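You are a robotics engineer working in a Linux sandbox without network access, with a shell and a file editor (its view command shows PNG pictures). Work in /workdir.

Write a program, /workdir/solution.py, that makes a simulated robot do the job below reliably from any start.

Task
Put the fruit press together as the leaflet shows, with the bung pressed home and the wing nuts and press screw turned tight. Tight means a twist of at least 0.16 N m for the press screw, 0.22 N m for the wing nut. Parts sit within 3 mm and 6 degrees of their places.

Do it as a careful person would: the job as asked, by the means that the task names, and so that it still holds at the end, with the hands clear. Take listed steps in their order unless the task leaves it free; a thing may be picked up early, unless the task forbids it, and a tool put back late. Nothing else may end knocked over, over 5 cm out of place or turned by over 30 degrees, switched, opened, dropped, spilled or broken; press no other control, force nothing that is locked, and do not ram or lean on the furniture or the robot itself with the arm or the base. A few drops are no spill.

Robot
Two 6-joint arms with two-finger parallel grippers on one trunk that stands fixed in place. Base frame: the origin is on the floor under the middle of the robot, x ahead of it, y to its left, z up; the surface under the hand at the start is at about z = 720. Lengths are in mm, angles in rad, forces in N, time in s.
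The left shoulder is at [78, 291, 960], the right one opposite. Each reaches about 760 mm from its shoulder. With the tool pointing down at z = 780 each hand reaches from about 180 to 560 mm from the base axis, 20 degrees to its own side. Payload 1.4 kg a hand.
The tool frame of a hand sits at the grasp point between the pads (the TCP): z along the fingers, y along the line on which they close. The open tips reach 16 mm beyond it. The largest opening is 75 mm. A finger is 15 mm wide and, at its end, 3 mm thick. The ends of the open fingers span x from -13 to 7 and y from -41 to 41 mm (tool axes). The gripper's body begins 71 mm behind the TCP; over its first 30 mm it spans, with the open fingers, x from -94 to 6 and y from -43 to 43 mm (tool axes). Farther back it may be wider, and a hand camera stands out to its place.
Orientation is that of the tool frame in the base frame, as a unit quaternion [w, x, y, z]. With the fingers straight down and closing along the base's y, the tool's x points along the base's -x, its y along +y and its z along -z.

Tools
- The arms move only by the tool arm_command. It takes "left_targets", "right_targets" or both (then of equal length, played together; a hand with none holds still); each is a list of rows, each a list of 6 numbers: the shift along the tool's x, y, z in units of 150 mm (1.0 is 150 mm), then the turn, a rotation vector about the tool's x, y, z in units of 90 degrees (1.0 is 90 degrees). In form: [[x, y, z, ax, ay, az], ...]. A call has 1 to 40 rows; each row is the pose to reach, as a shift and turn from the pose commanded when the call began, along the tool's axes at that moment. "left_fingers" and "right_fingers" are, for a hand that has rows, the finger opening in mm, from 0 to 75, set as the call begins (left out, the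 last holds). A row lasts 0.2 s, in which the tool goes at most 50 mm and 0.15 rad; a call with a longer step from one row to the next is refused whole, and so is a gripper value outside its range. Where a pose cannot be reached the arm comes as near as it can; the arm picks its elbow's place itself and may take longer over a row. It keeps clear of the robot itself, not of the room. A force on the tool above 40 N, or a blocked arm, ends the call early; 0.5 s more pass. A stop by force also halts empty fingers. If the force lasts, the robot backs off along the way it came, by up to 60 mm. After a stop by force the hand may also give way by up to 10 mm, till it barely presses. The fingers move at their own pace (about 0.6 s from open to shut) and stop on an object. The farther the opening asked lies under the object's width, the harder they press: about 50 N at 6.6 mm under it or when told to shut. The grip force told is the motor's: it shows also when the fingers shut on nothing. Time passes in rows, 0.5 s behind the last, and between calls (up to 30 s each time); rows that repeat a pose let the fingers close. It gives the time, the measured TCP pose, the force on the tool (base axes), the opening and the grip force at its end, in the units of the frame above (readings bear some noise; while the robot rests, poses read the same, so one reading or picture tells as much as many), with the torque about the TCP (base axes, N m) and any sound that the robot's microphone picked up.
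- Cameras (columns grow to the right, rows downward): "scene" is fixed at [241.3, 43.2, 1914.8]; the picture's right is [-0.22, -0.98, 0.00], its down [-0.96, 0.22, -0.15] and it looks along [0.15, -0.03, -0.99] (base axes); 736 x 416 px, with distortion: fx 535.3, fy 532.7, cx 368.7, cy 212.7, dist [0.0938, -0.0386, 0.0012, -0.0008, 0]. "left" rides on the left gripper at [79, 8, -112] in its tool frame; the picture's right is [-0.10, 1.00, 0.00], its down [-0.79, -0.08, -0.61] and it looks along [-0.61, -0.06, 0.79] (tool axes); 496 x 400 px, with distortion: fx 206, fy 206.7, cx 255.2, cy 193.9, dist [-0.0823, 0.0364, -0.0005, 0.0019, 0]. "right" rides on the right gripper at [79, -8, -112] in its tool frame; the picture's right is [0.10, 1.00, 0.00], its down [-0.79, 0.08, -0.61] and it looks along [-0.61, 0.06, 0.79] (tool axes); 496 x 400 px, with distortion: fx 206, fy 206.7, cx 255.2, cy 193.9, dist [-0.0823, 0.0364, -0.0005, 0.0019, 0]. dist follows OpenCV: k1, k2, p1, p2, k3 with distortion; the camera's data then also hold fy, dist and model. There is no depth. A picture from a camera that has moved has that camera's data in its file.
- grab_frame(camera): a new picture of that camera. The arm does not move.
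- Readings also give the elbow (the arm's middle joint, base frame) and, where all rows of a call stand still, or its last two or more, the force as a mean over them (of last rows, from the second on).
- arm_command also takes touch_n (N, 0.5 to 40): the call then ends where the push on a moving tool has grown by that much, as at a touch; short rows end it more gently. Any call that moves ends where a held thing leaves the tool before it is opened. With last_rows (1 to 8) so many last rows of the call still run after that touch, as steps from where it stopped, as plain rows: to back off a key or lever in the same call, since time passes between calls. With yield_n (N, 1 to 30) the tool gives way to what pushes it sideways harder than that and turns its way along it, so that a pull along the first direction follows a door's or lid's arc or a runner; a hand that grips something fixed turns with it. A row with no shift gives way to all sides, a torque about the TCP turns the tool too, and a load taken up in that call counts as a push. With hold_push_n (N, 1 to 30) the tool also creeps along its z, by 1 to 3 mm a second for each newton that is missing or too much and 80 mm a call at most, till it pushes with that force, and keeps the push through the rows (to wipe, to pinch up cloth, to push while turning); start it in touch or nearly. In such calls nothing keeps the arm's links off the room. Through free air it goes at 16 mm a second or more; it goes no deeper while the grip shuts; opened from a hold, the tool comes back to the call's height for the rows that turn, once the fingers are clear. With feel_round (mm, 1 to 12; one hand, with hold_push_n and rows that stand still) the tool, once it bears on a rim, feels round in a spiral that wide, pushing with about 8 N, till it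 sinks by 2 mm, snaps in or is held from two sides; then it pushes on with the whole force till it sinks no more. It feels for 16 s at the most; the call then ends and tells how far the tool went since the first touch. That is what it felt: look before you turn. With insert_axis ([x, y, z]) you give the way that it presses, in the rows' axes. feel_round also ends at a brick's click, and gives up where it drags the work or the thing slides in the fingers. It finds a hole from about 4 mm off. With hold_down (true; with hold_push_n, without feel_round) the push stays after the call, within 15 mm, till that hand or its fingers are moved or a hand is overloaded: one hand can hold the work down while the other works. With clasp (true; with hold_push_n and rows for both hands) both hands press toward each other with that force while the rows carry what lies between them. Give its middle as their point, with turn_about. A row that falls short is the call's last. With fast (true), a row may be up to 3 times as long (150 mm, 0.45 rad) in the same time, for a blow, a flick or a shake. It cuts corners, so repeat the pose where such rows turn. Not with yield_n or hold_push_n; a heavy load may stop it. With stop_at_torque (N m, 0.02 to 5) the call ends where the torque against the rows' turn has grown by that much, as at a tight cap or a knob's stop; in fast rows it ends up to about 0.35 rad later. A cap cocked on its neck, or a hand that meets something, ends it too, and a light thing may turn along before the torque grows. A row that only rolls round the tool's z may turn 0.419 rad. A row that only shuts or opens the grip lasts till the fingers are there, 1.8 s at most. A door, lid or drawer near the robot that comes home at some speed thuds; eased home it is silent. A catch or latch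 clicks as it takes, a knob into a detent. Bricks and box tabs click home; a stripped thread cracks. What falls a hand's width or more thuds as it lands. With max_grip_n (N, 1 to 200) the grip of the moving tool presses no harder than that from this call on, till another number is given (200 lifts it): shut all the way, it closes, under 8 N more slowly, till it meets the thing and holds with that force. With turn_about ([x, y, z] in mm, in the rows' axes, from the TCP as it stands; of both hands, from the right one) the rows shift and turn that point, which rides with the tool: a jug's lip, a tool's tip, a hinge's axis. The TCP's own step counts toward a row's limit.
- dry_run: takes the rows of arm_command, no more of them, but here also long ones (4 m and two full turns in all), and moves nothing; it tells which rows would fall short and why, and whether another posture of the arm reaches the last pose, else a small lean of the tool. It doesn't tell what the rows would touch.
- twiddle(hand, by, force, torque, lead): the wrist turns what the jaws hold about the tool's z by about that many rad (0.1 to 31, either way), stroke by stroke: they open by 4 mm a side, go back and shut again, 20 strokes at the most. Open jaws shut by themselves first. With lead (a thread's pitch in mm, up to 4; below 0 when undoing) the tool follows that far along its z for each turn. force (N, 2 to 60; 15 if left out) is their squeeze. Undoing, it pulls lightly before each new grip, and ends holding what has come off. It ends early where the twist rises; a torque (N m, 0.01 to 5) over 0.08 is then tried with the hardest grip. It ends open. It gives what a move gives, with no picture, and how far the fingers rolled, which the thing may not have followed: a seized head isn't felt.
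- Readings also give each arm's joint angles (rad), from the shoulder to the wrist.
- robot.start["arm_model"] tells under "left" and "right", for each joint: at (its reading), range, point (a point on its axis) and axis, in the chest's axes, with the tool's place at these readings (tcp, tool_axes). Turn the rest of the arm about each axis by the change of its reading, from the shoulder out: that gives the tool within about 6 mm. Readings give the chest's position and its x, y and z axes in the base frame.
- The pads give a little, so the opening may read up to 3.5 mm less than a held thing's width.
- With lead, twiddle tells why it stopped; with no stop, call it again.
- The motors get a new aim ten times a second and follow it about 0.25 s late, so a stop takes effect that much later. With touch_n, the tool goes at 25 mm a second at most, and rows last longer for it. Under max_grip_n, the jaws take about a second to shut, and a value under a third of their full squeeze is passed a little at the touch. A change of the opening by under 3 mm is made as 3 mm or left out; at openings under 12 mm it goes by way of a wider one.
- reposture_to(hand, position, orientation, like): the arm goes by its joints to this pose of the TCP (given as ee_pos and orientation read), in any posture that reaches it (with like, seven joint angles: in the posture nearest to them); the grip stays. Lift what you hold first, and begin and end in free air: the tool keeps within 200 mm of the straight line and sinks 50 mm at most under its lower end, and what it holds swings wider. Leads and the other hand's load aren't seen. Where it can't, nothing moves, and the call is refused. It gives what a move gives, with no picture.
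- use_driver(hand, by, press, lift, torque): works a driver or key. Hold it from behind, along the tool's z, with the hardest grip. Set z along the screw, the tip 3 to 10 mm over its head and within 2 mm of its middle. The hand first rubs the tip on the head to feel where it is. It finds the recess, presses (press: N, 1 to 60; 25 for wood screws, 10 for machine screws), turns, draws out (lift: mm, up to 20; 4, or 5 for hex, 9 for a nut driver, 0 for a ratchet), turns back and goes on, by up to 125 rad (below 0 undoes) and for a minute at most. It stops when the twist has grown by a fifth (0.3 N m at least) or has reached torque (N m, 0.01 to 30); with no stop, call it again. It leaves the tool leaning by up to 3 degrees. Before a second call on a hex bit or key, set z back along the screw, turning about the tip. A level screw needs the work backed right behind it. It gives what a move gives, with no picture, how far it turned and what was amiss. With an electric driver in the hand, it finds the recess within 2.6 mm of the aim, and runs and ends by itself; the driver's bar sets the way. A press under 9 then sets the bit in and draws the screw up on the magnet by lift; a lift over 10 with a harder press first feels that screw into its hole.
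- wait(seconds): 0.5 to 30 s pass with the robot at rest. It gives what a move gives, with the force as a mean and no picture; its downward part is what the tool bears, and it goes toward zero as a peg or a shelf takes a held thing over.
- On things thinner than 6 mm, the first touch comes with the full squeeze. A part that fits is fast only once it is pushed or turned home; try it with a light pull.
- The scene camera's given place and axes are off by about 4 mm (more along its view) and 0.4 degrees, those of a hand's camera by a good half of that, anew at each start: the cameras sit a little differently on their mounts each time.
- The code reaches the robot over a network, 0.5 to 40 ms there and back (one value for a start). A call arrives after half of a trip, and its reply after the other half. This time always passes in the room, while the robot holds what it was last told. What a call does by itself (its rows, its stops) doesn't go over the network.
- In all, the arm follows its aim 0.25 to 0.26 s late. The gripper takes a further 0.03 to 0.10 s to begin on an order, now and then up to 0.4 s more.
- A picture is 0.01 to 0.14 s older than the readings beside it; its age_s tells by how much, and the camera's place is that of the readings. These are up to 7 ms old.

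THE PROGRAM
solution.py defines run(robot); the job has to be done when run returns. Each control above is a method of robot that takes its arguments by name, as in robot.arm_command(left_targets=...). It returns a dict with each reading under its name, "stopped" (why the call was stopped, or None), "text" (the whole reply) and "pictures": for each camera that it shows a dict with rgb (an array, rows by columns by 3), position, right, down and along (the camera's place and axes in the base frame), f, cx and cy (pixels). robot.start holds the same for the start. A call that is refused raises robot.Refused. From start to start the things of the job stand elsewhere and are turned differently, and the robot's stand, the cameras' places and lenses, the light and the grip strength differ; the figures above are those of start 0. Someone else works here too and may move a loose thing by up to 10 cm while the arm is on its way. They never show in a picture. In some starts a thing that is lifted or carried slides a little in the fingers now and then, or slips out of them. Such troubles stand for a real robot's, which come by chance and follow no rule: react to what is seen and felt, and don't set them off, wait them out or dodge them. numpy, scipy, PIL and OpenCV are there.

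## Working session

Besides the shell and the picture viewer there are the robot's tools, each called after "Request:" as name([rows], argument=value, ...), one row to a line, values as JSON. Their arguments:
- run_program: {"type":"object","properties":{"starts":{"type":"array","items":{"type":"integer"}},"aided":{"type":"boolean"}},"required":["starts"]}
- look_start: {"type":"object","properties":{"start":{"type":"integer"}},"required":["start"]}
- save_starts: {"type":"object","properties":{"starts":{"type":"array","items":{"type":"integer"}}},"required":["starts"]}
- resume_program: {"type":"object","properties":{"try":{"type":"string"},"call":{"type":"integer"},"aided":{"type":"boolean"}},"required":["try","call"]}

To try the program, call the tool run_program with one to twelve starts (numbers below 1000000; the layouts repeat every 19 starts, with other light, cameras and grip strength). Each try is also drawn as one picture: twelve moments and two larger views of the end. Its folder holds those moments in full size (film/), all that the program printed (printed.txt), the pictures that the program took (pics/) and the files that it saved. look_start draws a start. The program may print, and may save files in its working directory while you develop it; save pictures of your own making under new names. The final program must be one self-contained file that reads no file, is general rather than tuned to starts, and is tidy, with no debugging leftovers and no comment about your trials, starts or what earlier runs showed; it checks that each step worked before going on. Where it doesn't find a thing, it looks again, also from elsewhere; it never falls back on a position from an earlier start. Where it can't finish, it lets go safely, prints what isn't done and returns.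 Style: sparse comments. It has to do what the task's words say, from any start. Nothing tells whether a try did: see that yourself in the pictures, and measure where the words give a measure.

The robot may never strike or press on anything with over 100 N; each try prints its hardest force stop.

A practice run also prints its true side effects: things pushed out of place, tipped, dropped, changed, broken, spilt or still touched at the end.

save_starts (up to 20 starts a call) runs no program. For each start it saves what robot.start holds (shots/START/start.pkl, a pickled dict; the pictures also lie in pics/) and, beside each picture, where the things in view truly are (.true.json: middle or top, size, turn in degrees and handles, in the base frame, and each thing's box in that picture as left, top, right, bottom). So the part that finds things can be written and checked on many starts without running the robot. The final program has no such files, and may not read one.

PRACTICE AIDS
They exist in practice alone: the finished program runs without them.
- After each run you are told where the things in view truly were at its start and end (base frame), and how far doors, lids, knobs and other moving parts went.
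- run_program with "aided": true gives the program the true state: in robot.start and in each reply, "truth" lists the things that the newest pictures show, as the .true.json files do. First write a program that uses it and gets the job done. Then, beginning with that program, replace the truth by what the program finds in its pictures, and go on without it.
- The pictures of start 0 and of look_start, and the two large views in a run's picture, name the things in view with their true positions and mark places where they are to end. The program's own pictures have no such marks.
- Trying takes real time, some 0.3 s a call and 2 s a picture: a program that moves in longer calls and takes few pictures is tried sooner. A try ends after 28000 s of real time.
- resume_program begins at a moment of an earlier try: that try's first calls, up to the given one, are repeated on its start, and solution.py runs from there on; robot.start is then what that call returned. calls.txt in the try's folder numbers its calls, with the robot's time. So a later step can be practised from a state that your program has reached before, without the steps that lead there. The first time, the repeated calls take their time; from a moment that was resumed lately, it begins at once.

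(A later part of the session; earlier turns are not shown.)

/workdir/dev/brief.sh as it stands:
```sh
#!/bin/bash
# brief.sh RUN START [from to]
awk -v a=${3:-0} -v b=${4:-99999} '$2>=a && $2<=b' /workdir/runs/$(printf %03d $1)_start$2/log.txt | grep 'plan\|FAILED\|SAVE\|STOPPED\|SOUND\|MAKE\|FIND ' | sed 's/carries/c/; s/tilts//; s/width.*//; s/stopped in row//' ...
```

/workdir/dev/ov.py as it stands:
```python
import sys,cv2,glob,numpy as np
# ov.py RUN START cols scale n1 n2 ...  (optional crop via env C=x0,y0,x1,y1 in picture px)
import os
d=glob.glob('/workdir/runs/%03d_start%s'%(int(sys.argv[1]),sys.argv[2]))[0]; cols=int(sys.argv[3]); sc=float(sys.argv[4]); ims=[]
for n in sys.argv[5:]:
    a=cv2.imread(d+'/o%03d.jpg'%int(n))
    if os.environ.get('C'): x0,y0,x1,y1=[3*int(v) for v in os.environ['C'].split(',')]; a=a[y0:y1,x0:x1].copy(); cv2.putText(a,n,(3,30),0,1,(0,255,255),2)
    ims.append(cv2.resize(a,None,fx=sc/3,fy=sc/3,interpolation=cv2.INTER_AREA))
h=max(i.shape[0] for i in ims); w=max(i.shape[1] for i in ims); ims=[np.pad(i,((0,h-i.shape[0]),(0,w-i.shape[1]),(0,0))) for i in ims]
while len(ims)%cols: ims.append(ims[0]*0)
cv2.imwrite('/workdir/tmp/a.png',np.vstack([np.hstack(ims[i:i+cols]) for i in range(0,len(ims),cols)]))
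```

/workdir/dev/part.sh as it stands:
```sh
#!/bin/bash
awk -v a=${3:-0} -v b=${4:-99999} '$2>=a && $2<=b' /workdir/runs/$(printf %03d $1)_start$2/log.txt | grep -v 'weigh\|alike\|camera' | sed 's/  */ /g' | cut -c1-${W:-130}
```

Request:
run_program(starts=[0,1,2,3,4,6])

```text
start 0: the program ran to its end; ended at 2247 s after 1355 calls; force stops 0; side effects: none; picture: runs/048_start0/film.png
truly, at the start (base frame, mm): strainer disc middle [441.0, 482.0, 730.0], turned 161.0 degrees; basket cage middle [520.0, 337.0, 756.0], turned -175.0 degrees; stave middle [496.0, -82.0, 773.0], turned 0.0 degrees; stave middle [496.0, -124.0, 773.0], turned 0.0 degrees; stave middle [496.0, -166.0, 773.0], turned 0.0 degrees; stave middle [496.0, -208.0, 773.0], turned 0.0 degrees; stave middle [540.0, -82.0, 773.0], turned 0.0 degrees; stave middle [540.0, -124.0, 773.0], turned 0.0 degrees; stave middle [540.0, -166.0, 773.0], turned 0.0 degrees; stave middle [540.0, -208.0, 773.0], turned 0.0 degrees; stave middle [584.0, -82.0, 773.0], turned 0.0 degrees; stave middle [584.0, -124.0, 773.0], turned 0.0 degrees; stave middle [584.0, -166.0, 773.0], turned 0.0 degrees; stave middle [584.0, -208.0, 773.0], turned 0.0 degrees; press ram middle [365.0, 327.0, 764.0], turned 0.0 degrees; cross beam middle [363.0, 99.0, 733.0], turned -90.0 degrees
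truly, at the end (base frame, mm): strainer disc middle [495.0, 110.0, 756.0], turned 162.0 degrees; basket cage middle [495.0, 110.0, 782.0], turned -90.0 degrees; stave middle [535.0, 149.0, 795.0], turned 45.0 degrees; stave middle [481.0, 55.0, 795.0], turned -105.0 degrees; stave middle [549.0, 95.0, 795.0], turned -15.0 degrees; stave middle [441.0, 124.0, 795.0], turned -15.0 degrees; stave middle [549.0, 124.0, 795.0], turned 15.0 degrees; stave middle [510.0, 164.0, 795.0], turned 75.0 degrees; stave middle [481.0, 164.0, 795.0], turned -75.0 degrees; stave middle [510.0, 55.0, 795.0], turned -75.0 degrees; stave middle [456.0, 70.0, 795.0], turned 45.0 degrees; stave middle [441.0, 95.0, 795.0], turned 15.0 degrees; stave middle [535.0, 70.0, 795.0], turned -45.0 degrees; stave middle [455.0, 149.0, 795.0], turned -45.0 degrees; press ram middle [495.0, 108.0, 810.0], turned -4.0 degrees; cross beam middle [496.0, 109.0, 887.0], turned 90.0 degrees
Stopped, as no way to take the press screw. Not done: press screw.

start 1: the program ran to its end; ended at 2374 s after 1480 calls; force stops 0; side effects: none; picture: runs/048_start1/film.png
truly, at the start (base frame, mm): strainer disc middle [347.0, 308.0, 730.0], turned 49.0 degrees; basket cage middle [499.0, 201.0, 756.0], turned -90.0 degrees; stave middle [496.0, -232.0, 773.0], turned 0.0 degrees; stave middle [496.0, -274.0, 773.0], turned 0.0 degrees; stave middle [496.0, -316.0, 773.0], turned 0.0 degrees; stave middle [496.0, -358.0, 773.0], turned 0.0 degrees; stave middle [540.0, -232.0, 773.0], turned 0.0 degrees; stave middle [540.0, -274.0, 773.0], turned 0.0 degrees; stave middle [540.0, -316.0, 773.0], turned 0.0 degrees; stave middle [540.0, -358.0, 773.0], turned 0.0 degrees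; stave middle [584.0, -232.0, 773.0], turned 0.0 degrees; stave middle [584.0, -274.0, 773.0], turned 0.0 degrees; stave middle [584.0, -316.0, 773.0], turned 0.0 degrees; stave middle [584.0, -358.0, 773.0], turned 0.0 degrees; press ram middle [335.0, 114.0, 764.0], turned -90.0 degrees; cross beam middle [409.0, -171.0, 733.0], turned -65.0 degrees
truly, at the end (base frame, mm): strainer disc middle [495.0, -40.0, 756.0], turned 53.0 degrees; basket cage middle [495.0, -40.0, 782.0], turned -90.0 degrees; stave middle [480.0, -94.0, 795.0], turned -105.0 degrees; stave middle [441.0, -25.0, 795.0], turned -15.0 degrees; stave middle [481.0, 14.0, 795.0], turned -75.0 degrees; stave middle [510.0, 14.0, 795.0], turned 75.0 degrees; stave middle [549.0, -54.0, 795.0], turned -15.0 degrees; stave middle [534.0, -80.0, 795.0], turned -45.0 degrees; stave middle [455.0, -1.0, 795.0], turned -45.0 degrees; stave middle [509.0, -94.0, 795.0], turned -75.0 degrees; stave middle [535.0, 0.0, 795.0], turned 45.0 degrees; stave middle [456.0, -79.0, 795.0], turned 45.0 degrees; stave middle [441.0, -54.0, 795.0], turned 15.0 degrees; stave middle [549.0, -25.0, 795.0], turned 15.0 degrees; press ram middle [494.0, -40.0, 810.0], turned -90.0 degrees; cross beam middle [496.0, -39.0, 887.0], turned 90.0 degrees
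The press is put together.

start 2: the program ran to its end; ended at 1792 s after 1064 calls; force stops 0; side effects: none; picture: runs/048_start2/film.png
truly, at the start (base frame, mm): strainer disc middle [354.0, 331.0, 730.0], turned -166.0 degrees; basket cage middle [514.0, 386.0, 756.0], turned -174.0 degrees; stave middle [496.0, -132.0, 773.0], turned 0.0 degrees; stave middle [496.0, -174.0, 773.0], turned 0.0 degrees; stave middle [496.0, -216.0, 773.0], turned 0.0 degrees; stave middle [496.0, -258.0, 773.0], turned 0.0 degrees; stave middle [540.0, -132.0, 773.0], turned 0.0 degrees; stave middle [540.0, -174.0, 773.0], turned 0.0 degrees; stave middle [540.0, -216.0, 773.0], turned 0.0 degrees; stave middle [540.0, -258.0, 773.0], turned 0.0 degrees; stave middle [584.0, -132.0, 773.0], turned 0.0 degrees; stave middle [584.0, -174.0, 773.0], turned 0.0 degrees; stave middle [584.0, -216.0, 773.0], turned 0.0 degrees; stave middle [584.0, -258.0, 773.0], turned 0.0 degrees; press ram middle [403.0, 135.0, 764.0], turned 87.0 degrees; cross beam middle [283.0, 48.0, 733.0], turned -88.0 degrees
truly, at the end (base frame, mm): strainer disc middle [494.0, 61.0, 756.0], turned -165.0 degrees; basket cage middle [495.0, 60.0, 782.0], turned -90.0 degrees; stave middle [480.0, 6.0, 795.0], turned -105.0 degrees; stave middle [441.0, 74.0, 795.0], turned -15.0 degrees; stave middle [480.0, 114.0, 795.0], turned -75.0 degrees; stave middle [509.0, 6.0, 795.0], turned -74.0 degrees; stave middle [549.0, 45.0, 795.0], turned -15.0 degrees; stave middle [509.0, 114.0, 795.0], turned 75.0 degrees; stave middle [534.0, 20.0, 795.0], turned -46.0 degrees; stave middle [455.0, 100.0, 795.0], turned -45.0 degrees; stave middle [535.0, 100.0, 795.0],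 turned 45.0 degrees; stave middle [455.0, 21.0, 795.0], turned 45.0 degrees; stave middle [549.0, 74.0, 795.0], turned 15.0 degrees; stave middle [440.0, 45.0, 795.0], turned 15.0 degrees; press ram middle [496.0, 58.0, 810.0], turned 88.0 degrees; cross beam middle [495.0, 60.0, 887.0], turned -90.0 degrees
The press is put together.

start 3: the program ran to its end; ended at 1866 s after 1114 calls; force stops 0; side effects: none; picture: runs/048_start3/film.png
truly, at the start (base frame, mm): strainer disc middle [330.0, 464.0, 730.0], turned 4.0 degrees; basket cage middle [523.0, 385.0, 756.0], turned -17.0 degrees; stave middle [496.0, -82.0, 773.0], turned 0.0 degrees; stave middle [496.0, -124.0, 773.0], turned 0.0 degrees; stave middle [496.0, -166.0, 773.0], turned 0.0 degrees; stave middle [496.0, -208.0, 773.0], turned 0.0 degrees; stave middle [540.0, -82.0, 773.0], turned 0.0 degrees; stave middle [540.0, -124.0, 773.0], turned 0.0 degrees; stave middle [540.0, -166.0, 773.0], turned 0.0 degrees; stave middle [540.0, -208.0, 773.0], turned 0.0 degrees; stave middle [584.0, -82.0, 773.0], turned 0.0 degrees; stave middle [584.0, -124.0, 773.0], turned 0.0 degrees; stave middle [584.0, -166.0, 773.0], turned 0.0 degrees; stave middle [584.0, -208.0, 773.0], turned 0.0 degrees; press ram middle [356.0, 288.0, 764.0], turned -97.0 degrees; cross beam middle [311.0, 62.0, 733.0], turned 83.0 degrees
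truly, at the end (base frame, mm): basket cage middle [495.0, 110.0, 782.0], turned -90.0 degrees; stave middle [535.0, 149.0, 795.0], turned 45.0 degrees; stave middle [481.0, 55.0, 795.0], turned -105.0 degrees; stave middle [549.0, 95.0, 795.0], turned -15.0 degrees; stave middle [441.0, 124.0, 795.0], turned -15.0 degrees; stave middle [549.0, 124.0, 795.0], turned 15.0 degrees; stave middle [509.0, 164.0, 795.0], turned 75.0 degrees; stave middle [481.0, 164.0, 795.0], turned -76.0 degrees; stave middle [510.0, 55.0, 795.0], turned -75.0 degrees; stave middle [455.0, 70.0, 795.0], turned 45.0 degrees; stave middle [441.0, 95.0, 795.0], turned 15.0 degrees; stave middle [535.0, 69.0, 795.0], turned -45.0 degrees; stave middle [455.0, 149.0, 795.0], turned -45.0 degrees; press ram middle [495.0, 109.0, 810.0], turned -93.0 degrees; cross beam middle [495.0, 110.0, 887.0], turned 90.0 degrees; wing nut middle [495.0, 210.0, 900.0], turned 2.0 degrees
The press is put together.

start 4: the program ran to its end; ended at 886 s after 502 calls; force stops 0; side effects: cider stave is still touched; picture: runs/048_start4/film.png
truly, at the start (base frame, mm): strainer disc middle [349.0, 371.0, 730.0], turned -91.0 degrees; basket cage middle [533.0, 215.0, 756.0], turned 143.0 degrees; stave middle [496.0, -182.0, 773.0], turned 0.0 degrees; stave middle [496.0, -224.0, 773.0], turned 0.0 degrees; stave middle [496.0, -266.0, 773.0], turned 0.0 degrees; stave middle [496.0, -308.0, 773.0], turned 0.0 degrees; stave middle [540.0, -182.0, 773.0], turned 0.0 degrees; stave middle [540.0, -224.0, 773.0], turned 0.0 degrees; stave middle [540.0, -266.0, 773.0], turned 0.0 degrees; stave middle [540.0, -308.0, 773.0], turned 0.0 degrees; stave middle [584.0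, -182.0, 773.0], turned 0.0 degrees; stave middle [584.0, -224.0, 773.0], turned 0.0 degrees; stave middle [584.0, -266.0, 773.0], turned 0.0 degrees; stave middle [584.0, -308.0, 773.0], turned 0.0 degrees; press ram middle [346.0, 218.0, 764.0], turned -96.0 degrees; cross beam middle [343.0, 1.0, 733.0], turned -74.0 degrees
truly, at the end (base frame, mm): strainer disc middle [495.0, 10.0, 756.0], turned -94.0 degrees; basket cage middle [495.0, 9.0, 782.0], turned 90.0 degrees; stave middle [509.0, 64.0, 795.0], turned -105.0 degrees; stave middle [480.0, -218.0, 913.0], turned 0.0 degrees; stave middle [496.0, -266.0, 773.0], turned 0.0 degrees; stave middle [496.0, -308.0, 773.0], turned 0.0 degrees; stave middle [540.0, -182.0, 773.0], turned 0.0 degrees; stave middle [540.0, -224.0, 773.0], turned 0.0 degrees; stave middle [540.0, -266.0, 773.0], turned 0.0 degrees; stave middle [535.0, 49.0, 795.0], turned 45.0 degrees; stave middle [455.0, -30.0, 795.0], turned 45.0 degrees; stave middle [549.0, 24.0, 795.0], turned 15.0 degrees; stave middle [441.0, -5.0, 795.0], turned 15.0 degrees; press ram middle [346.0, 218.0, 764.0], turned -96.0 degrees; cross beam middle [343.0, 1.0, 733.0], turned -74.0 degrees; wing nut middle [339.0, -382.0, 728.0], turned 2.0 degrees
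Stopped, as the stave went astray. Not done: staves, press ram, cross beam, wing nuts, press screw.
While clearing off, the arm was stopped.
While clearing off, the arm was stopped.
While clearing off, the arm was stopped.

start 6: the program ran to its end; ended at 1934 s after 1191 calls; force stops 0; side effects: none; picture: runs/048_start6/film.png
truly, at the start (base frame, mm): strainer disc middle [378.0, 423.0, 730.0], turned 137.0 degrees; basket cage middle [536.0, 230.0, 756.0], turned 7.0 degrees; stave middle [496.0, -182.0, 773.0], turned 0.0 degrees; stave middle [496.0, -224.0, 773.0], turned 0.0 degrees; stave middle [496.0, -266.0, 773.0], turned 0.0 degrees; stave middle [496.0, -308.0, 773.0], turned 0.0 degrees; stave middle [540.0, -182.0, 773.0], turned 0.0 degrees; stave middle [540.0, -224.0, 773.0], turned 0.0 degrees; stave middle [540.0, -266.0, 773.0], turned 0.0 degrees; stave middle [540.0, -308.0, 773.0], turned 0.0 degrees; stave middle [584.0, -182.0, 773.0], turned 0.0 degrees; stave middle [584.0, -224.0, 773.0], turned 0.0 degrees; stave middle [584.0, -266.0, 773.0], turned 0.0 degrees; stave middle [584.0, -308.0, 773.0], turned 0.0 degrees; press ram middle [372.0, 222.0, 764.0], turned -110.0 degrees; cross beam middle [322.0, -2.0, 733.0], turned -76.0 degrees
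truly, at the end (base frame, mm): strainer disc middle [496.0, 10.0, 756.0], turned 139.0 degrees; basket cage middle [495.0, 10.0, 782.0], turned 90.0 degrees; stave middle [510.0, 64.0, 795.0], turned -105.0 degrees; stave middle [481.0, -44.0, 795.0], turned -105.0 degrees; stave middle [441.0, 25.0, 795.0], turned -15.0 degrees; stave middle [481.0, 64.0, 795.0], turned -74.0 degrees; stave middle [549.0, -5.0, 795.0], turned -15.0 degrees; stave middle [510.0, -45.0, 795.0], turned -75.0 degrees; stave middle [534.0, -30.0, 795.0], turned -45.0 degrees; stave middle [455.0, 49.0, 795.0], turned -45.0 degrees; stave middle [535.0, 49.0, 795.0], turned 45.0 degrees; stave middle [456.0, -30.0, 795.0], turned 45.0 degrees; stave middle [549.0, 24.0, 795.0], turned 15.0 degrees; stave middle [441.0, -4.0, 795.0], turned 15.0 degrees; press ram middle [496.0, 10.0, 810.0], turned -117.0 degrees; cross beam middle [495.0, 9.0, 887.0], turned -90.0 degrees
The press is put together.
```

```bash
cd /workdir; W=200 dev/part.sh 48 0 2190 2300 | tail -30 | cut -c1-200; echo ======; dev/brief.sh 48 4 480 900 | tail -50
```

```text
1345/260 2230 try press screw[754.6 -145.8 720.0 yaw 85.6 slant 0.0] 0.29
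1345/260 2230 try press screw[688.0 -196.1 720.0 yaw 8.4 slant 0.0] 0.12
1345/260 2230 FIND press screw[?]
1347/261 2236 try press screw[282.3 31.1 720.0 yaw -0.5 slant 0.0] 0.18
1347/261 2236 try press screw[251.1 53.0 720.0 yaw -9.1 slant 0.0] 0.18
1347/261 2236 try press screw[344.8 114.3 720.0 yaw 107.6 slant 0.0] 0.07
1347/261 2236 try press screw[253.2 100.5 720.0 yaw 76.1 slant 0.0] 0.11
1347/261 2236 FIND press screw[?]
1347/261 2236 FAILED the press screw was not found
1349/262 2237 try press screw[279.4 32.4 720.0 yaw -2.1 slant 0.0] 0.14
1349/262 2237 try press screw[257.0 42.3 720.0 yaw 166.6 slant 0.0] 0.26
1349/262 2237 try press screw[330.4 147.4 720.0 yaw 112.5 slant 0.0] 0.13
1349/262 2237 try press screw[345.3 86.4 720.0 yaw 131.2 slant 0.0] 0.03
1349/262 2237 FIND press screw[?]
1350/263 2237 try press screw[352.4 185.0 720.0 yaw 95.8 slant 0.0] 0.13
1350/263 2237 FIND press screw[?]
1351/264 2237 try press screw[392.6 -234.4 720.0 yaw 83.7 slant 0.0] 0.40
1351/264 2237 try press screw[243.3 -199.0 720.0 yaw 46.9 slant 0.0] 0.37
1351/264 2237 try press screw[448.9 -158.7 720.0 yaw 89.8 slant 0.0] 0.27
1351/264 2237 FIND? press screw[243.3 -199.0 720.0 yaw 46.9 slant 0.0]
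1353/265 2241 try press screw[243.0 -200.2 720.0 yaw 45.4 slant 0.0] 0.03
1353/265 2241 try press screw[179.1 -147.9 719.9 yaw 90.1 slant 0.0] 0.38
1353/265 2241 FIND press screw[179.1 -147.9 719.9 yaw 90.1 slant 0.0]
1353/265 2241 FAILED no way to take the press screw
1354/265 2243 FAILED no way to take the press screw
1354/265 2243 FAILED no way to take the press screw
1354/265 2243 FAILED no way to take the press screw
1354/265 2243 FAILED no way to take the press screw
1354/265 2243 FAILED no way to take the press screw
1354/265 2243 FAILED no way to take the press screw
======
279/63 481 FIND stave[?]
283/65 490 FIND stave[?]
285/66 493 FIND stave[?]
288/67 502 FIND stave[?]
293/69 512 FIND stave[?]
295/70 516 FIND stave[?]
297/71 521 FIND stave[?]
299/72 526 FIND stave[?]
301/73 529 FIND stave[?]
303/74 535 FIND stave[?]
306/75 544 FIND stave[?]
309/76 552 FIND stave[?]
315/78 566 FIND stave[?]
318/79 574 FIND stave[?]
324/81 592 FIND stave[?]
324/81 592 plan stave 7.59 c 1 right  (hd 90 tilt 50) (hd -15 tilt 50) 
348/85 657 FAILED the stave doesn't go in
349/85 658 plan stave 9.78 c 2 right  (hd -17 tilt 51) (hd 89 tilt 51) 
360/88 675 STOPPED None ['row 1 (row 1: joint 6 at its end (1 is at the shoulder); short by 10.0 mm and 0.052 
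364/88 679 FAILED the arm was stopped
365/88 681 plan stave 4.59 c 1 right  (hd 87 tilt 74) (hd -16 tilt 74) 
383/92 706 FAILED the stave went astray
384/92 708 plan stave 5.24 c 1 right  (hd -17 tilt 53) (hd -16 tilt 54) 
402/96 726 FAILED the stave went astray
403/96 727 plan stave 6.16 c 1 right  (hd -16 tilt 54) (hd -16 tilt 54) 
421/100 745 FAILED the stave went astray
422/100 747 plan stave 7.23 c 1 right  (hd -17 tilt 58) (hd -16 tilt 57) 
439/102 790 FAILED the stave doesn't go in
440/102 791 plan stave 8.02 c 1 right  (hd -18 tilt 59) (hd -16 tilt 58) 
448/104 800 FAILED the stave went astray
449/104 801 plan stave 8.84 c 1 right  (hd -16 tilt 61) (hd -16 tilt 60) 
466/106 845 FAILED the stave doesn't go in
467/106 846 plan stave 9.80 c 1 right  (hd -17 tilt 65) (hd -16 tilt 64) 
485/110 864 FAILED the stave went astray
487/110 872 STOPPED None ['row 26 (row 26: joint 4 at its end (1 is at the shoulder); short by 8.0 mm and 0.07
493/110 878 STOPPED None ['row 1 (row 1: joint 4 at its end (1 is at the shoulder); short by 10.0 mm and 0.052
498/110 882 STOPPED None ['row 1 (row 1: joint 4 at its end (1 is at the shoulder); short by 4.0 mm and 0.035 
```

```bash
cd /workdir && for s in 0 1 2 3 6; do echo == $s; grep -E "FAILED|STOPPED|SOUND|MAKE" runs/048_start$s/log.txt | sed -E 's/^[0-9]+\///; s/; the commanded.*//; s/stopped in row//' | cut -c1-120; done
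```

```text
== 0
18 155 SOUND [('heard', 'snap')]
118 947 STOPPED  10 (left hand): the held thing left the tool
118 947 SOUND [('heard', 'thud')]
118 950 FAILED the arm was stopped
122 992 FAILED the wing nut was missed
124 1023 FAILED the wing nut was missed
125 1036 FAILED the wing nut is not where it was
133 1104 FAILED the wing nut was missed
134 1116 FAILED the wing nut is not where it was
152 1271 FAILED the wing nut lies otherwise
154 1276 FAILED the wing nut is not where it was
160 1330 FAILED the wing nut is not where it was
166 1375 FAILED the wing nut is not where it was
223 2096 STOPPED  6 (right hand): the held thing left the tool
223 2100 FAILED the arm was stopped
241 2157 FAILED the press screw was not found
261 2236 FAILED the press screw was not found
265 2241 FAILED no way to take the press screw
265 2243 FAILED no way to take the press screw
265 2243 FAILED no way to take the press screw
265 2243 FAILED no way to take the press screw
265 2243 FAILED no way to take the press screw
265 2243 FAILED no way to take the press screw
265 2243 FAILED no way to take the press screw
== 1
18 149 SOUND [('heard', 'snap')]
20 170 STOPPED  9 (left hand): the held thing left the tool
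20 173 FAILED the arm was stopped
30 216 FAILED the basket cage is not where it was
138 1056 FAILED the wing nut lies otherwise
144 1117 FAILED the wing nut was missed
145 1122 FAILED the wing nut is not where it was
156 1206 FAILED the wing nut is not where it was
162 1252 FAILED the wing nut is not where it was
197 1666 FAILED the wing nut is not where it was
201 1689 FAILED the wing nut lies otherwise
205 1724 FAILED the wing nut lies otherwise
== 2
21 191 SOUND [('heard', 'snap')]
121 1007 FAILED the wing nut lies otherwise
== 3
18 152 SOUND [('heard', 'snap')]
123 1012 FAILED the wing nut is not where it was
== 6
18 139 SOUND [('heard', 'snap')]
25 187 FAILED the basket cage is not where it was
59 448 STOPPED  16 (right hand): the held thing left the tool
59 448 SOUND [('heard', 'thud')]
59 452 FAILED the arm was stopped
64 470 FAILED the stave was missed
65 477 FAILED the stave is not where it was
67 479 MAKE WAY cross beam[321.7 -2.3 720.3 yaw 104.1 slant 0.0]
```

```bash
cd /workdir && W=190 dev/part.sh 48 0 2070 2135 | head -50 | cut -c1-190
```

```text
1245/221 2073 gauge wing nut[494.7 7.6 890.2 yaw 157.7 slant 0.0] 0.63 0.29 1
1247/221 2076 gap 38.80 [ 0.63 -2.12 0.18]
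1248/221 2077 twist 12.00 0.07 -0.29 38.80
1249/221 2078 twist 24.00 0.16 -0.57 38.80
1250/221 2079 twist 36.00 0.36 -1.60 38.80
1251/221 2080 twist 41.00 0.50 -1.96 38.80
1252/221 2081 twist 46.00 0.55 -2.60 38.80
1255/221 2084 SAVE 20 wing nuts
1255/221 2084 plan press screw 2.27 carries 1 right tilts (hd 90 tilt 45) (hd 45 tilt 45) width 21.60 to [494.8 107.6 863.4 yaw 44.9 slant 0.0]
1257/222 2088 spot press screw[388.4 -223.9 723.2 yaw 89.2 slant 0.5] 0.68 42 0.38
1259/223 2090 spot press screw[389.5 -223.4 723.2 yaw 90.4 slant 0.3] 0.53 68 0.40
1261/223 2094 at grasp [-0.51 0.2 1.54]
1262/223 2095 gap 20.80 21.60 [0.71 0.62 1.84]
1263/223 2096 STOPPED stopped in row 6 (right hand): the held thing left the tool; the commanded pose is now the measured one []
1267/223 2100 FAILED the arm was stopped
1268/224 2100 try press screw[309.2 -262.7 720.0 yaw 83.8 slant 0.0] 0.28
1268/224 2100 try press screw[268.3 -206.1 720.0 yaw 129.6 slant 0.0] 0.30
1268/224 2100 try press screw[291.5 -233.3 720.0 yaw 130.6 slant 0.0] 0.23
1268/224 2100 try press screw[441.9 316.2 720.0 yaw -15.3 slant 0.0] 0.28
1268/224 2100 try press screw[479.6 -167.4 720.0 yaw 1.9 slant 0.0] 0.12
1268/224 2100 FIND press screw[?]
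1269/225 2100 FIND press screw[?]
1270/226 2100 try press screw[345.2 -232.1 720.0 yaw 95.0 slant 0.0] 0.20
1270/226 2100 try press screw[543.8 -405.8 720.0 yaw 97.3 slant 0.0] 0.40
1270/226 2100 try press screw[764.3 -31.6 720.0 yaw -4.3 slant 0.0] 0.22
1270/226 2100 try press screw[782.8 -295.9 720.0 yaw 90.0 slant 0.0] 0.14
1270/226 2100 FIND press screw[?]
1272/227 2104 try press screw[284.8 -176.8 720.0 yaw 134.6 slant 0.0] 0.21
1272/227 2104 try press screw[302.3 -200.1 720.0 yaw 128.1 slant 0.0] 0.16
1272/227 2104 try press screw[322.7 -146.2 720.0 yaw 44.3 slant 0.0] 0.13
1272/227 2104 try press screw[507.8 -268.4 720.0 yaw -0.2 slant 0.0] 0.18
1272/227 2104 try press screw[421.0 -163.4 720.0 yaw 67.8 slant 0.0] 0.10
1272/227 2104 try press screw[256.2 -147.0 720.0 yaw 133.9 slant 0.0] 0.25
1272/227 2104 try press screw[420.0 -164.6 720.0 yaw 66.8 slant 0.0] 0.16
1272/227 2104 try press screw[503.4 -258.5 720.0 yaw -7.0 slant 0.0] 0.19
1272/227 2104 try press screw[310.8 -130.4 720.0 yaw 135.1 slant 0.0] 0.10
1272/227 2104 FIND press screw[?]
1274/228 2106 try press screw[296.0 -123.5 720.0 yaw 135.4 slant 0.0] 0.22
1274/228 2106 try press screw[352.1 -115.2 720.0 yaw 157.5 slant 0.0] 0.02
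1274/228 2106 try press screw[343.3 -78.9 720.0 yaw 85.9 slant 0.0] 0.17
1274/228 2106 try press screw[257.2 -96.5 720.0 yaw 154.6 slant 0.0] 0.18
1274/228 2106 try press screw[461.9 527.5 720.0 yaw 21.9 slant 0.0] 0.27
1274/228 2106 try press screw[345.5 -47.8 720.0 yaw 91.3 slant 0.0] 0.14
1274/228 2106 try press screw[491.9 -47.8 720.0 yaw 37.8 slant 0.0] 0.21
1274/228 2106 FIND press screw[?]
1276/229 2108 try press screw[291.1 -159.1 720.0 yaw 135.3 slant 0.0] 0.11
1276/229 2108 try press screw[330.0 -151.5 720.0 yaw 136.3 slant 0.0] 0.20
1276/229 2108 try press screw[456.0 -158.0 720.0 yaw 92.3 slant 0.0] 0.18
1276/229 2108 try press screw[516.9 -269.0 720.0 yaw -0.1 slant 0.0] 0.18
1276/229 2108 try press screw[282.2 -293.4 720.0 yaw 90.0 slant 0.0] 0.12
```

View /workdir/runs/048_start0/film.png

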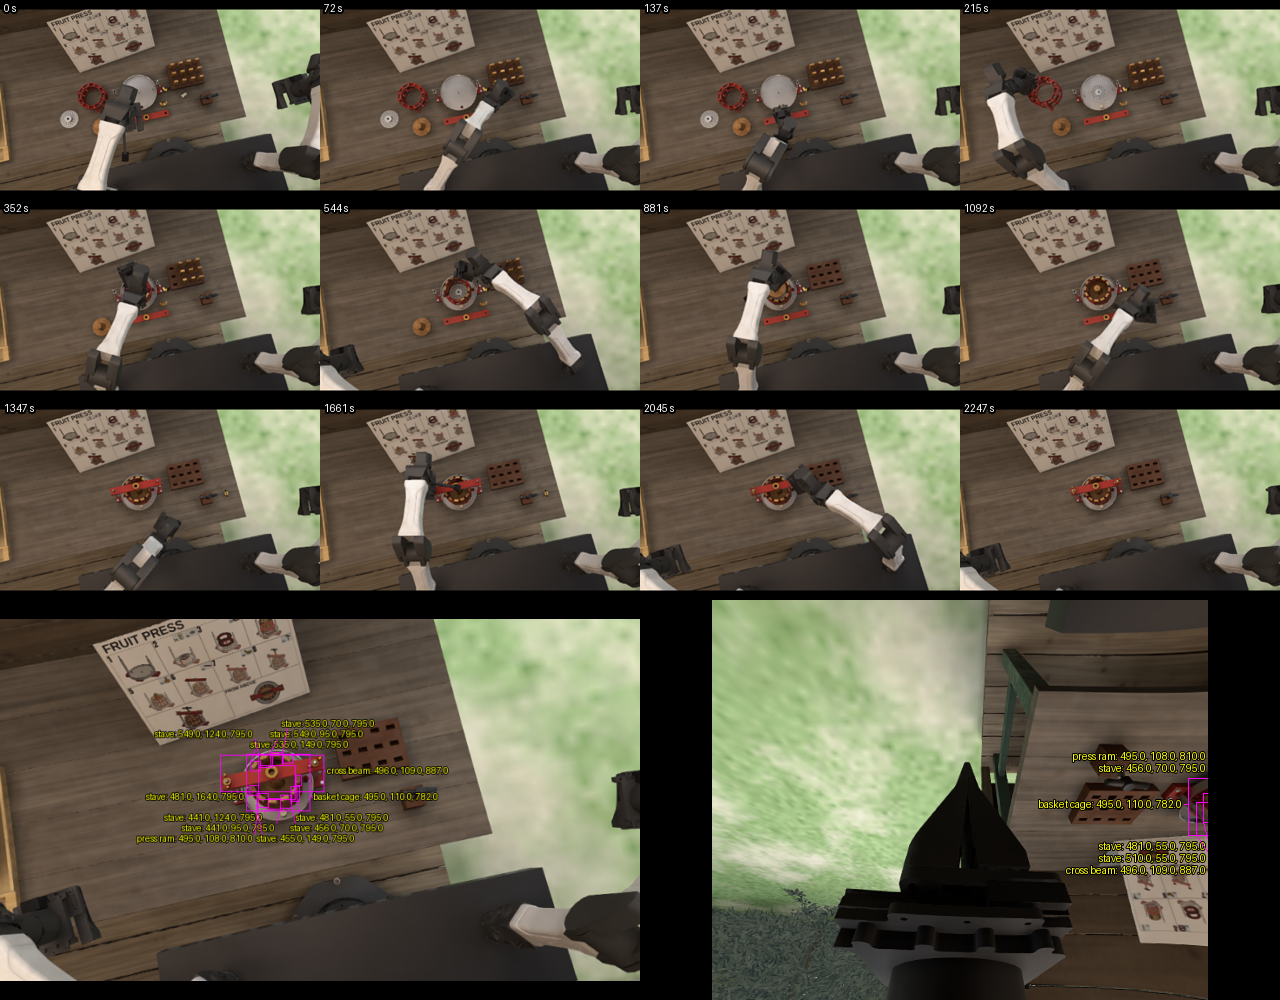

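```bash
cd /workdir && W=190 dev/part.sh 48 4 395 485 | grep -v "try stave" | cut -c1-190 | head -60
```

```text
230/50 399 in hand [0.27 0.42 0.24 0.21 0.46 0.06] 0.68 0.64 40
232/51 401 in hand [-0.1 -0.08 -0.2 0.05 -0.19 0.03] 0.74 0.74 40
232/51 401 off [-0.67 0.98 -1.37]
233/51 402 settled [ 0.64 -0.26 -0.06]
234/51 404 lower 54.06 [ 0.23 0.03 -54.87] [0.9 1.4 1.4]
235/51 406 lower 34.87 [ 0.07 0.72 -36.18] [0.7 0.4 1.1]
236/51 408 lower 16.18 [ -0.31 0.35 -16.85] [-0.2 -0.3 0.5]
237/51 409 lower -2 [-0.1 0.48 1.78] [0.2 0.2 0. ]
241/52 413 PLACED stave[440.9 -3.3 746.8 yaw 15.0 slant 0.1] [ 0.03 -0.01 0.32 0.09 0.11 -0.02] 0.72 36
241/52 413 PLACED stave[440.9 -3.4 750.6 yaw 15.0 slant 0.6] [-0.03 -0.02 4.11 0.14 -0.56 -0.07] 0.69 35
242/52 415 SAVE 6 staves
242/52 415 SLOT 75.06
242/52 415 plan stave 5.35 carries 1 right tilts (hd 90 tilt 55) (hd -15 tilt 55) width 10 to [509.4 65.3 746.5 yaw -104.9 slant 0.0]
244/53 424 spot stave[496.8 -182.0 724.3 yaw 0.3 slant 0.0] 0.41 12 0.40
246/54 426 spot stave[495.7 -181.5 724.4 yaw -0.8 slant 0.2] 0.53 32 0.34
249/54 430 at grasp [ 0.65 -0.49 -0.82]
250/54 431 gap 9.00 10 [ 0.47 -0.69 -1.14]
253/55 440 in hand [-0.08 0.08 0.21 -0.77 0.23 -0.5 ] 0.84 0.88 29
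255/56 442 in hand [ 0.21 0. 0.47 -0.18 -0.94 -0.23] 0.82 0.86 29
255/56 442 off [-1.88 5. 3.25]
260/57 447 in hand [-0.68 -0.03 -0.3 0.02 -0.06 0.07] 0.88 0.88 29
260/57 447 off [1.36 0.44 1.8 ]
262/57 449 settled [-0.2 0.33 0.78]
263/57 451 lower 61.22 [ -1.78 0.55 -64.33] [ 0.3 -0.3 1.1]
264/57 453 lower 44.33 [ -1.62 0.64 -46.46] [0.7 0.2 0.7]
265/57 454 lower 26.46 [ -1.57 -0.12 -29.16] [ 0.4 -0.8 0. ]
266/57 456 lower 9.16 [ -1.42 -0.52 -11.84] [ 1.2 -1.2 1.7]
267/57 458 lower -2 [-1.17 0.18 -0.86] [ 0.2 -0.9 0.8]
271/58 461 PLACED stave[509.4 65.5 746.3 yaw -105.3 slant 0.2] [-0.21 -0.04 -0.17 -0.18 -0.16 -0.33] 0.26 29
271/58 461 PLACED stave[509.4 65.4 794.3 yaw -105.0 slant 0.1] [-0.08 -0.03 47.82 0.1 0.1 -0.01] 0.24 24
271/58 461 FAILED the stave is not in its place
272/59 461 FIND stave[?]
273/60 461 FIND stave[?]
274/61 461 FIND stave[?]
277/62 472 FIND? stave[508.6 65.2 746.9 yaw -106.1 slant 0.0]
279/63 481 FIND stave[?]
```

```bash
cd /workdir && python3 dev/ov.py 48 4 2 1.5 57 58 62 63; dev/brief.sh 48 4 200 415 | grep plan
```

```text
121/27 224 plan basket cage 2.47 c 1 left  (hd -22 tilt 40) (hd -75 tilt 40) 
142/32 256 plan stave 2.76 c 1 right  (hd -0 tilt 40) (hd 45 tilt 40) 
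168/37 299 plan stave 2.76 c 1 right  (hd -0 tilt 30) (hd 45 tilt 30) 
193/42 338 plan stave 4.70 c 1 right  (hd -0 tilt 45) (hd 15 tilt 45) 
218/47 377 plan stave 3.74 c 1 right  (hd 0 tilt 40) (hd 15 tilt 40) 
242/52 415 plan stave 5.35 c 1 right  (hd 90 tilt 55) (hd -15 tilt 55) [ WARN:0@0.032] global loadsave.cpp:275 findDecoder imread_('/workdir/runs/048_start4/o062.jpg'): can't open/read file: check file path/integrity
Traceback (most recent call last):
  File "/workdir/dev/ov.py", line 8, in <module>
    ims.append(cv2.resize(a,None,fx=sc/3,fy=sc/3,interpolation=cv2.INTER_AREA))
               ~~~~~~~~~~^^^^^^^^^^^^^^^^^^^^^^^^^^^^^^^^^^^^^^^^^^^^^^^^^^^^^
cv2.error: OpenCV(4.12.0) /io/opencv/modules/imgproc/src/resize.cpp:4208: error: (-215:Assertion failed) !ssize.empty() in function 'resize'
```

View /workdir/tmp/a.png

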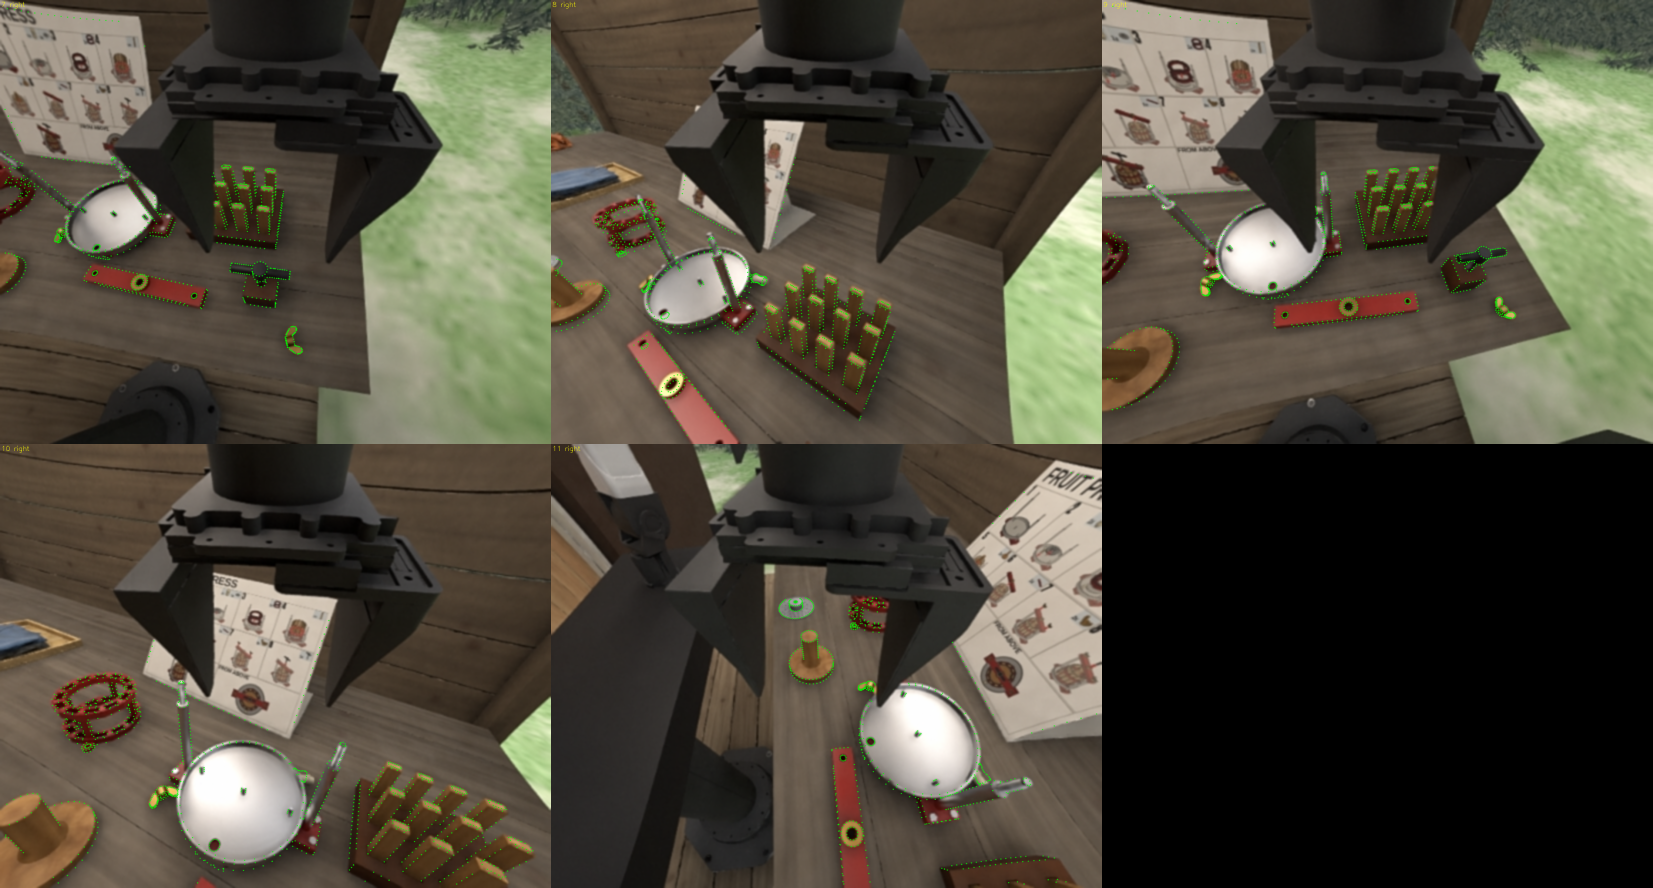

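```bash
cd /workdir && ls runs/048_start4/o05*.jpg runs/048_start4/o06*.jpg | xargs -n1 basename | tr '\n' ' '; C=100,100,400,340 python3 dev/ov.py 48 4 2 2.4 57 58 63 65
```

```text
o050.jpg o051.jpg o052.jpg o053.jpg o054.jpg o055.jpg o056.jpg o057.jpg o058.jpg o059.jpg o060.jpg o061.jpg o063.jpg o065.jpg o066.jpg o067.jpg o069.jpg 
```

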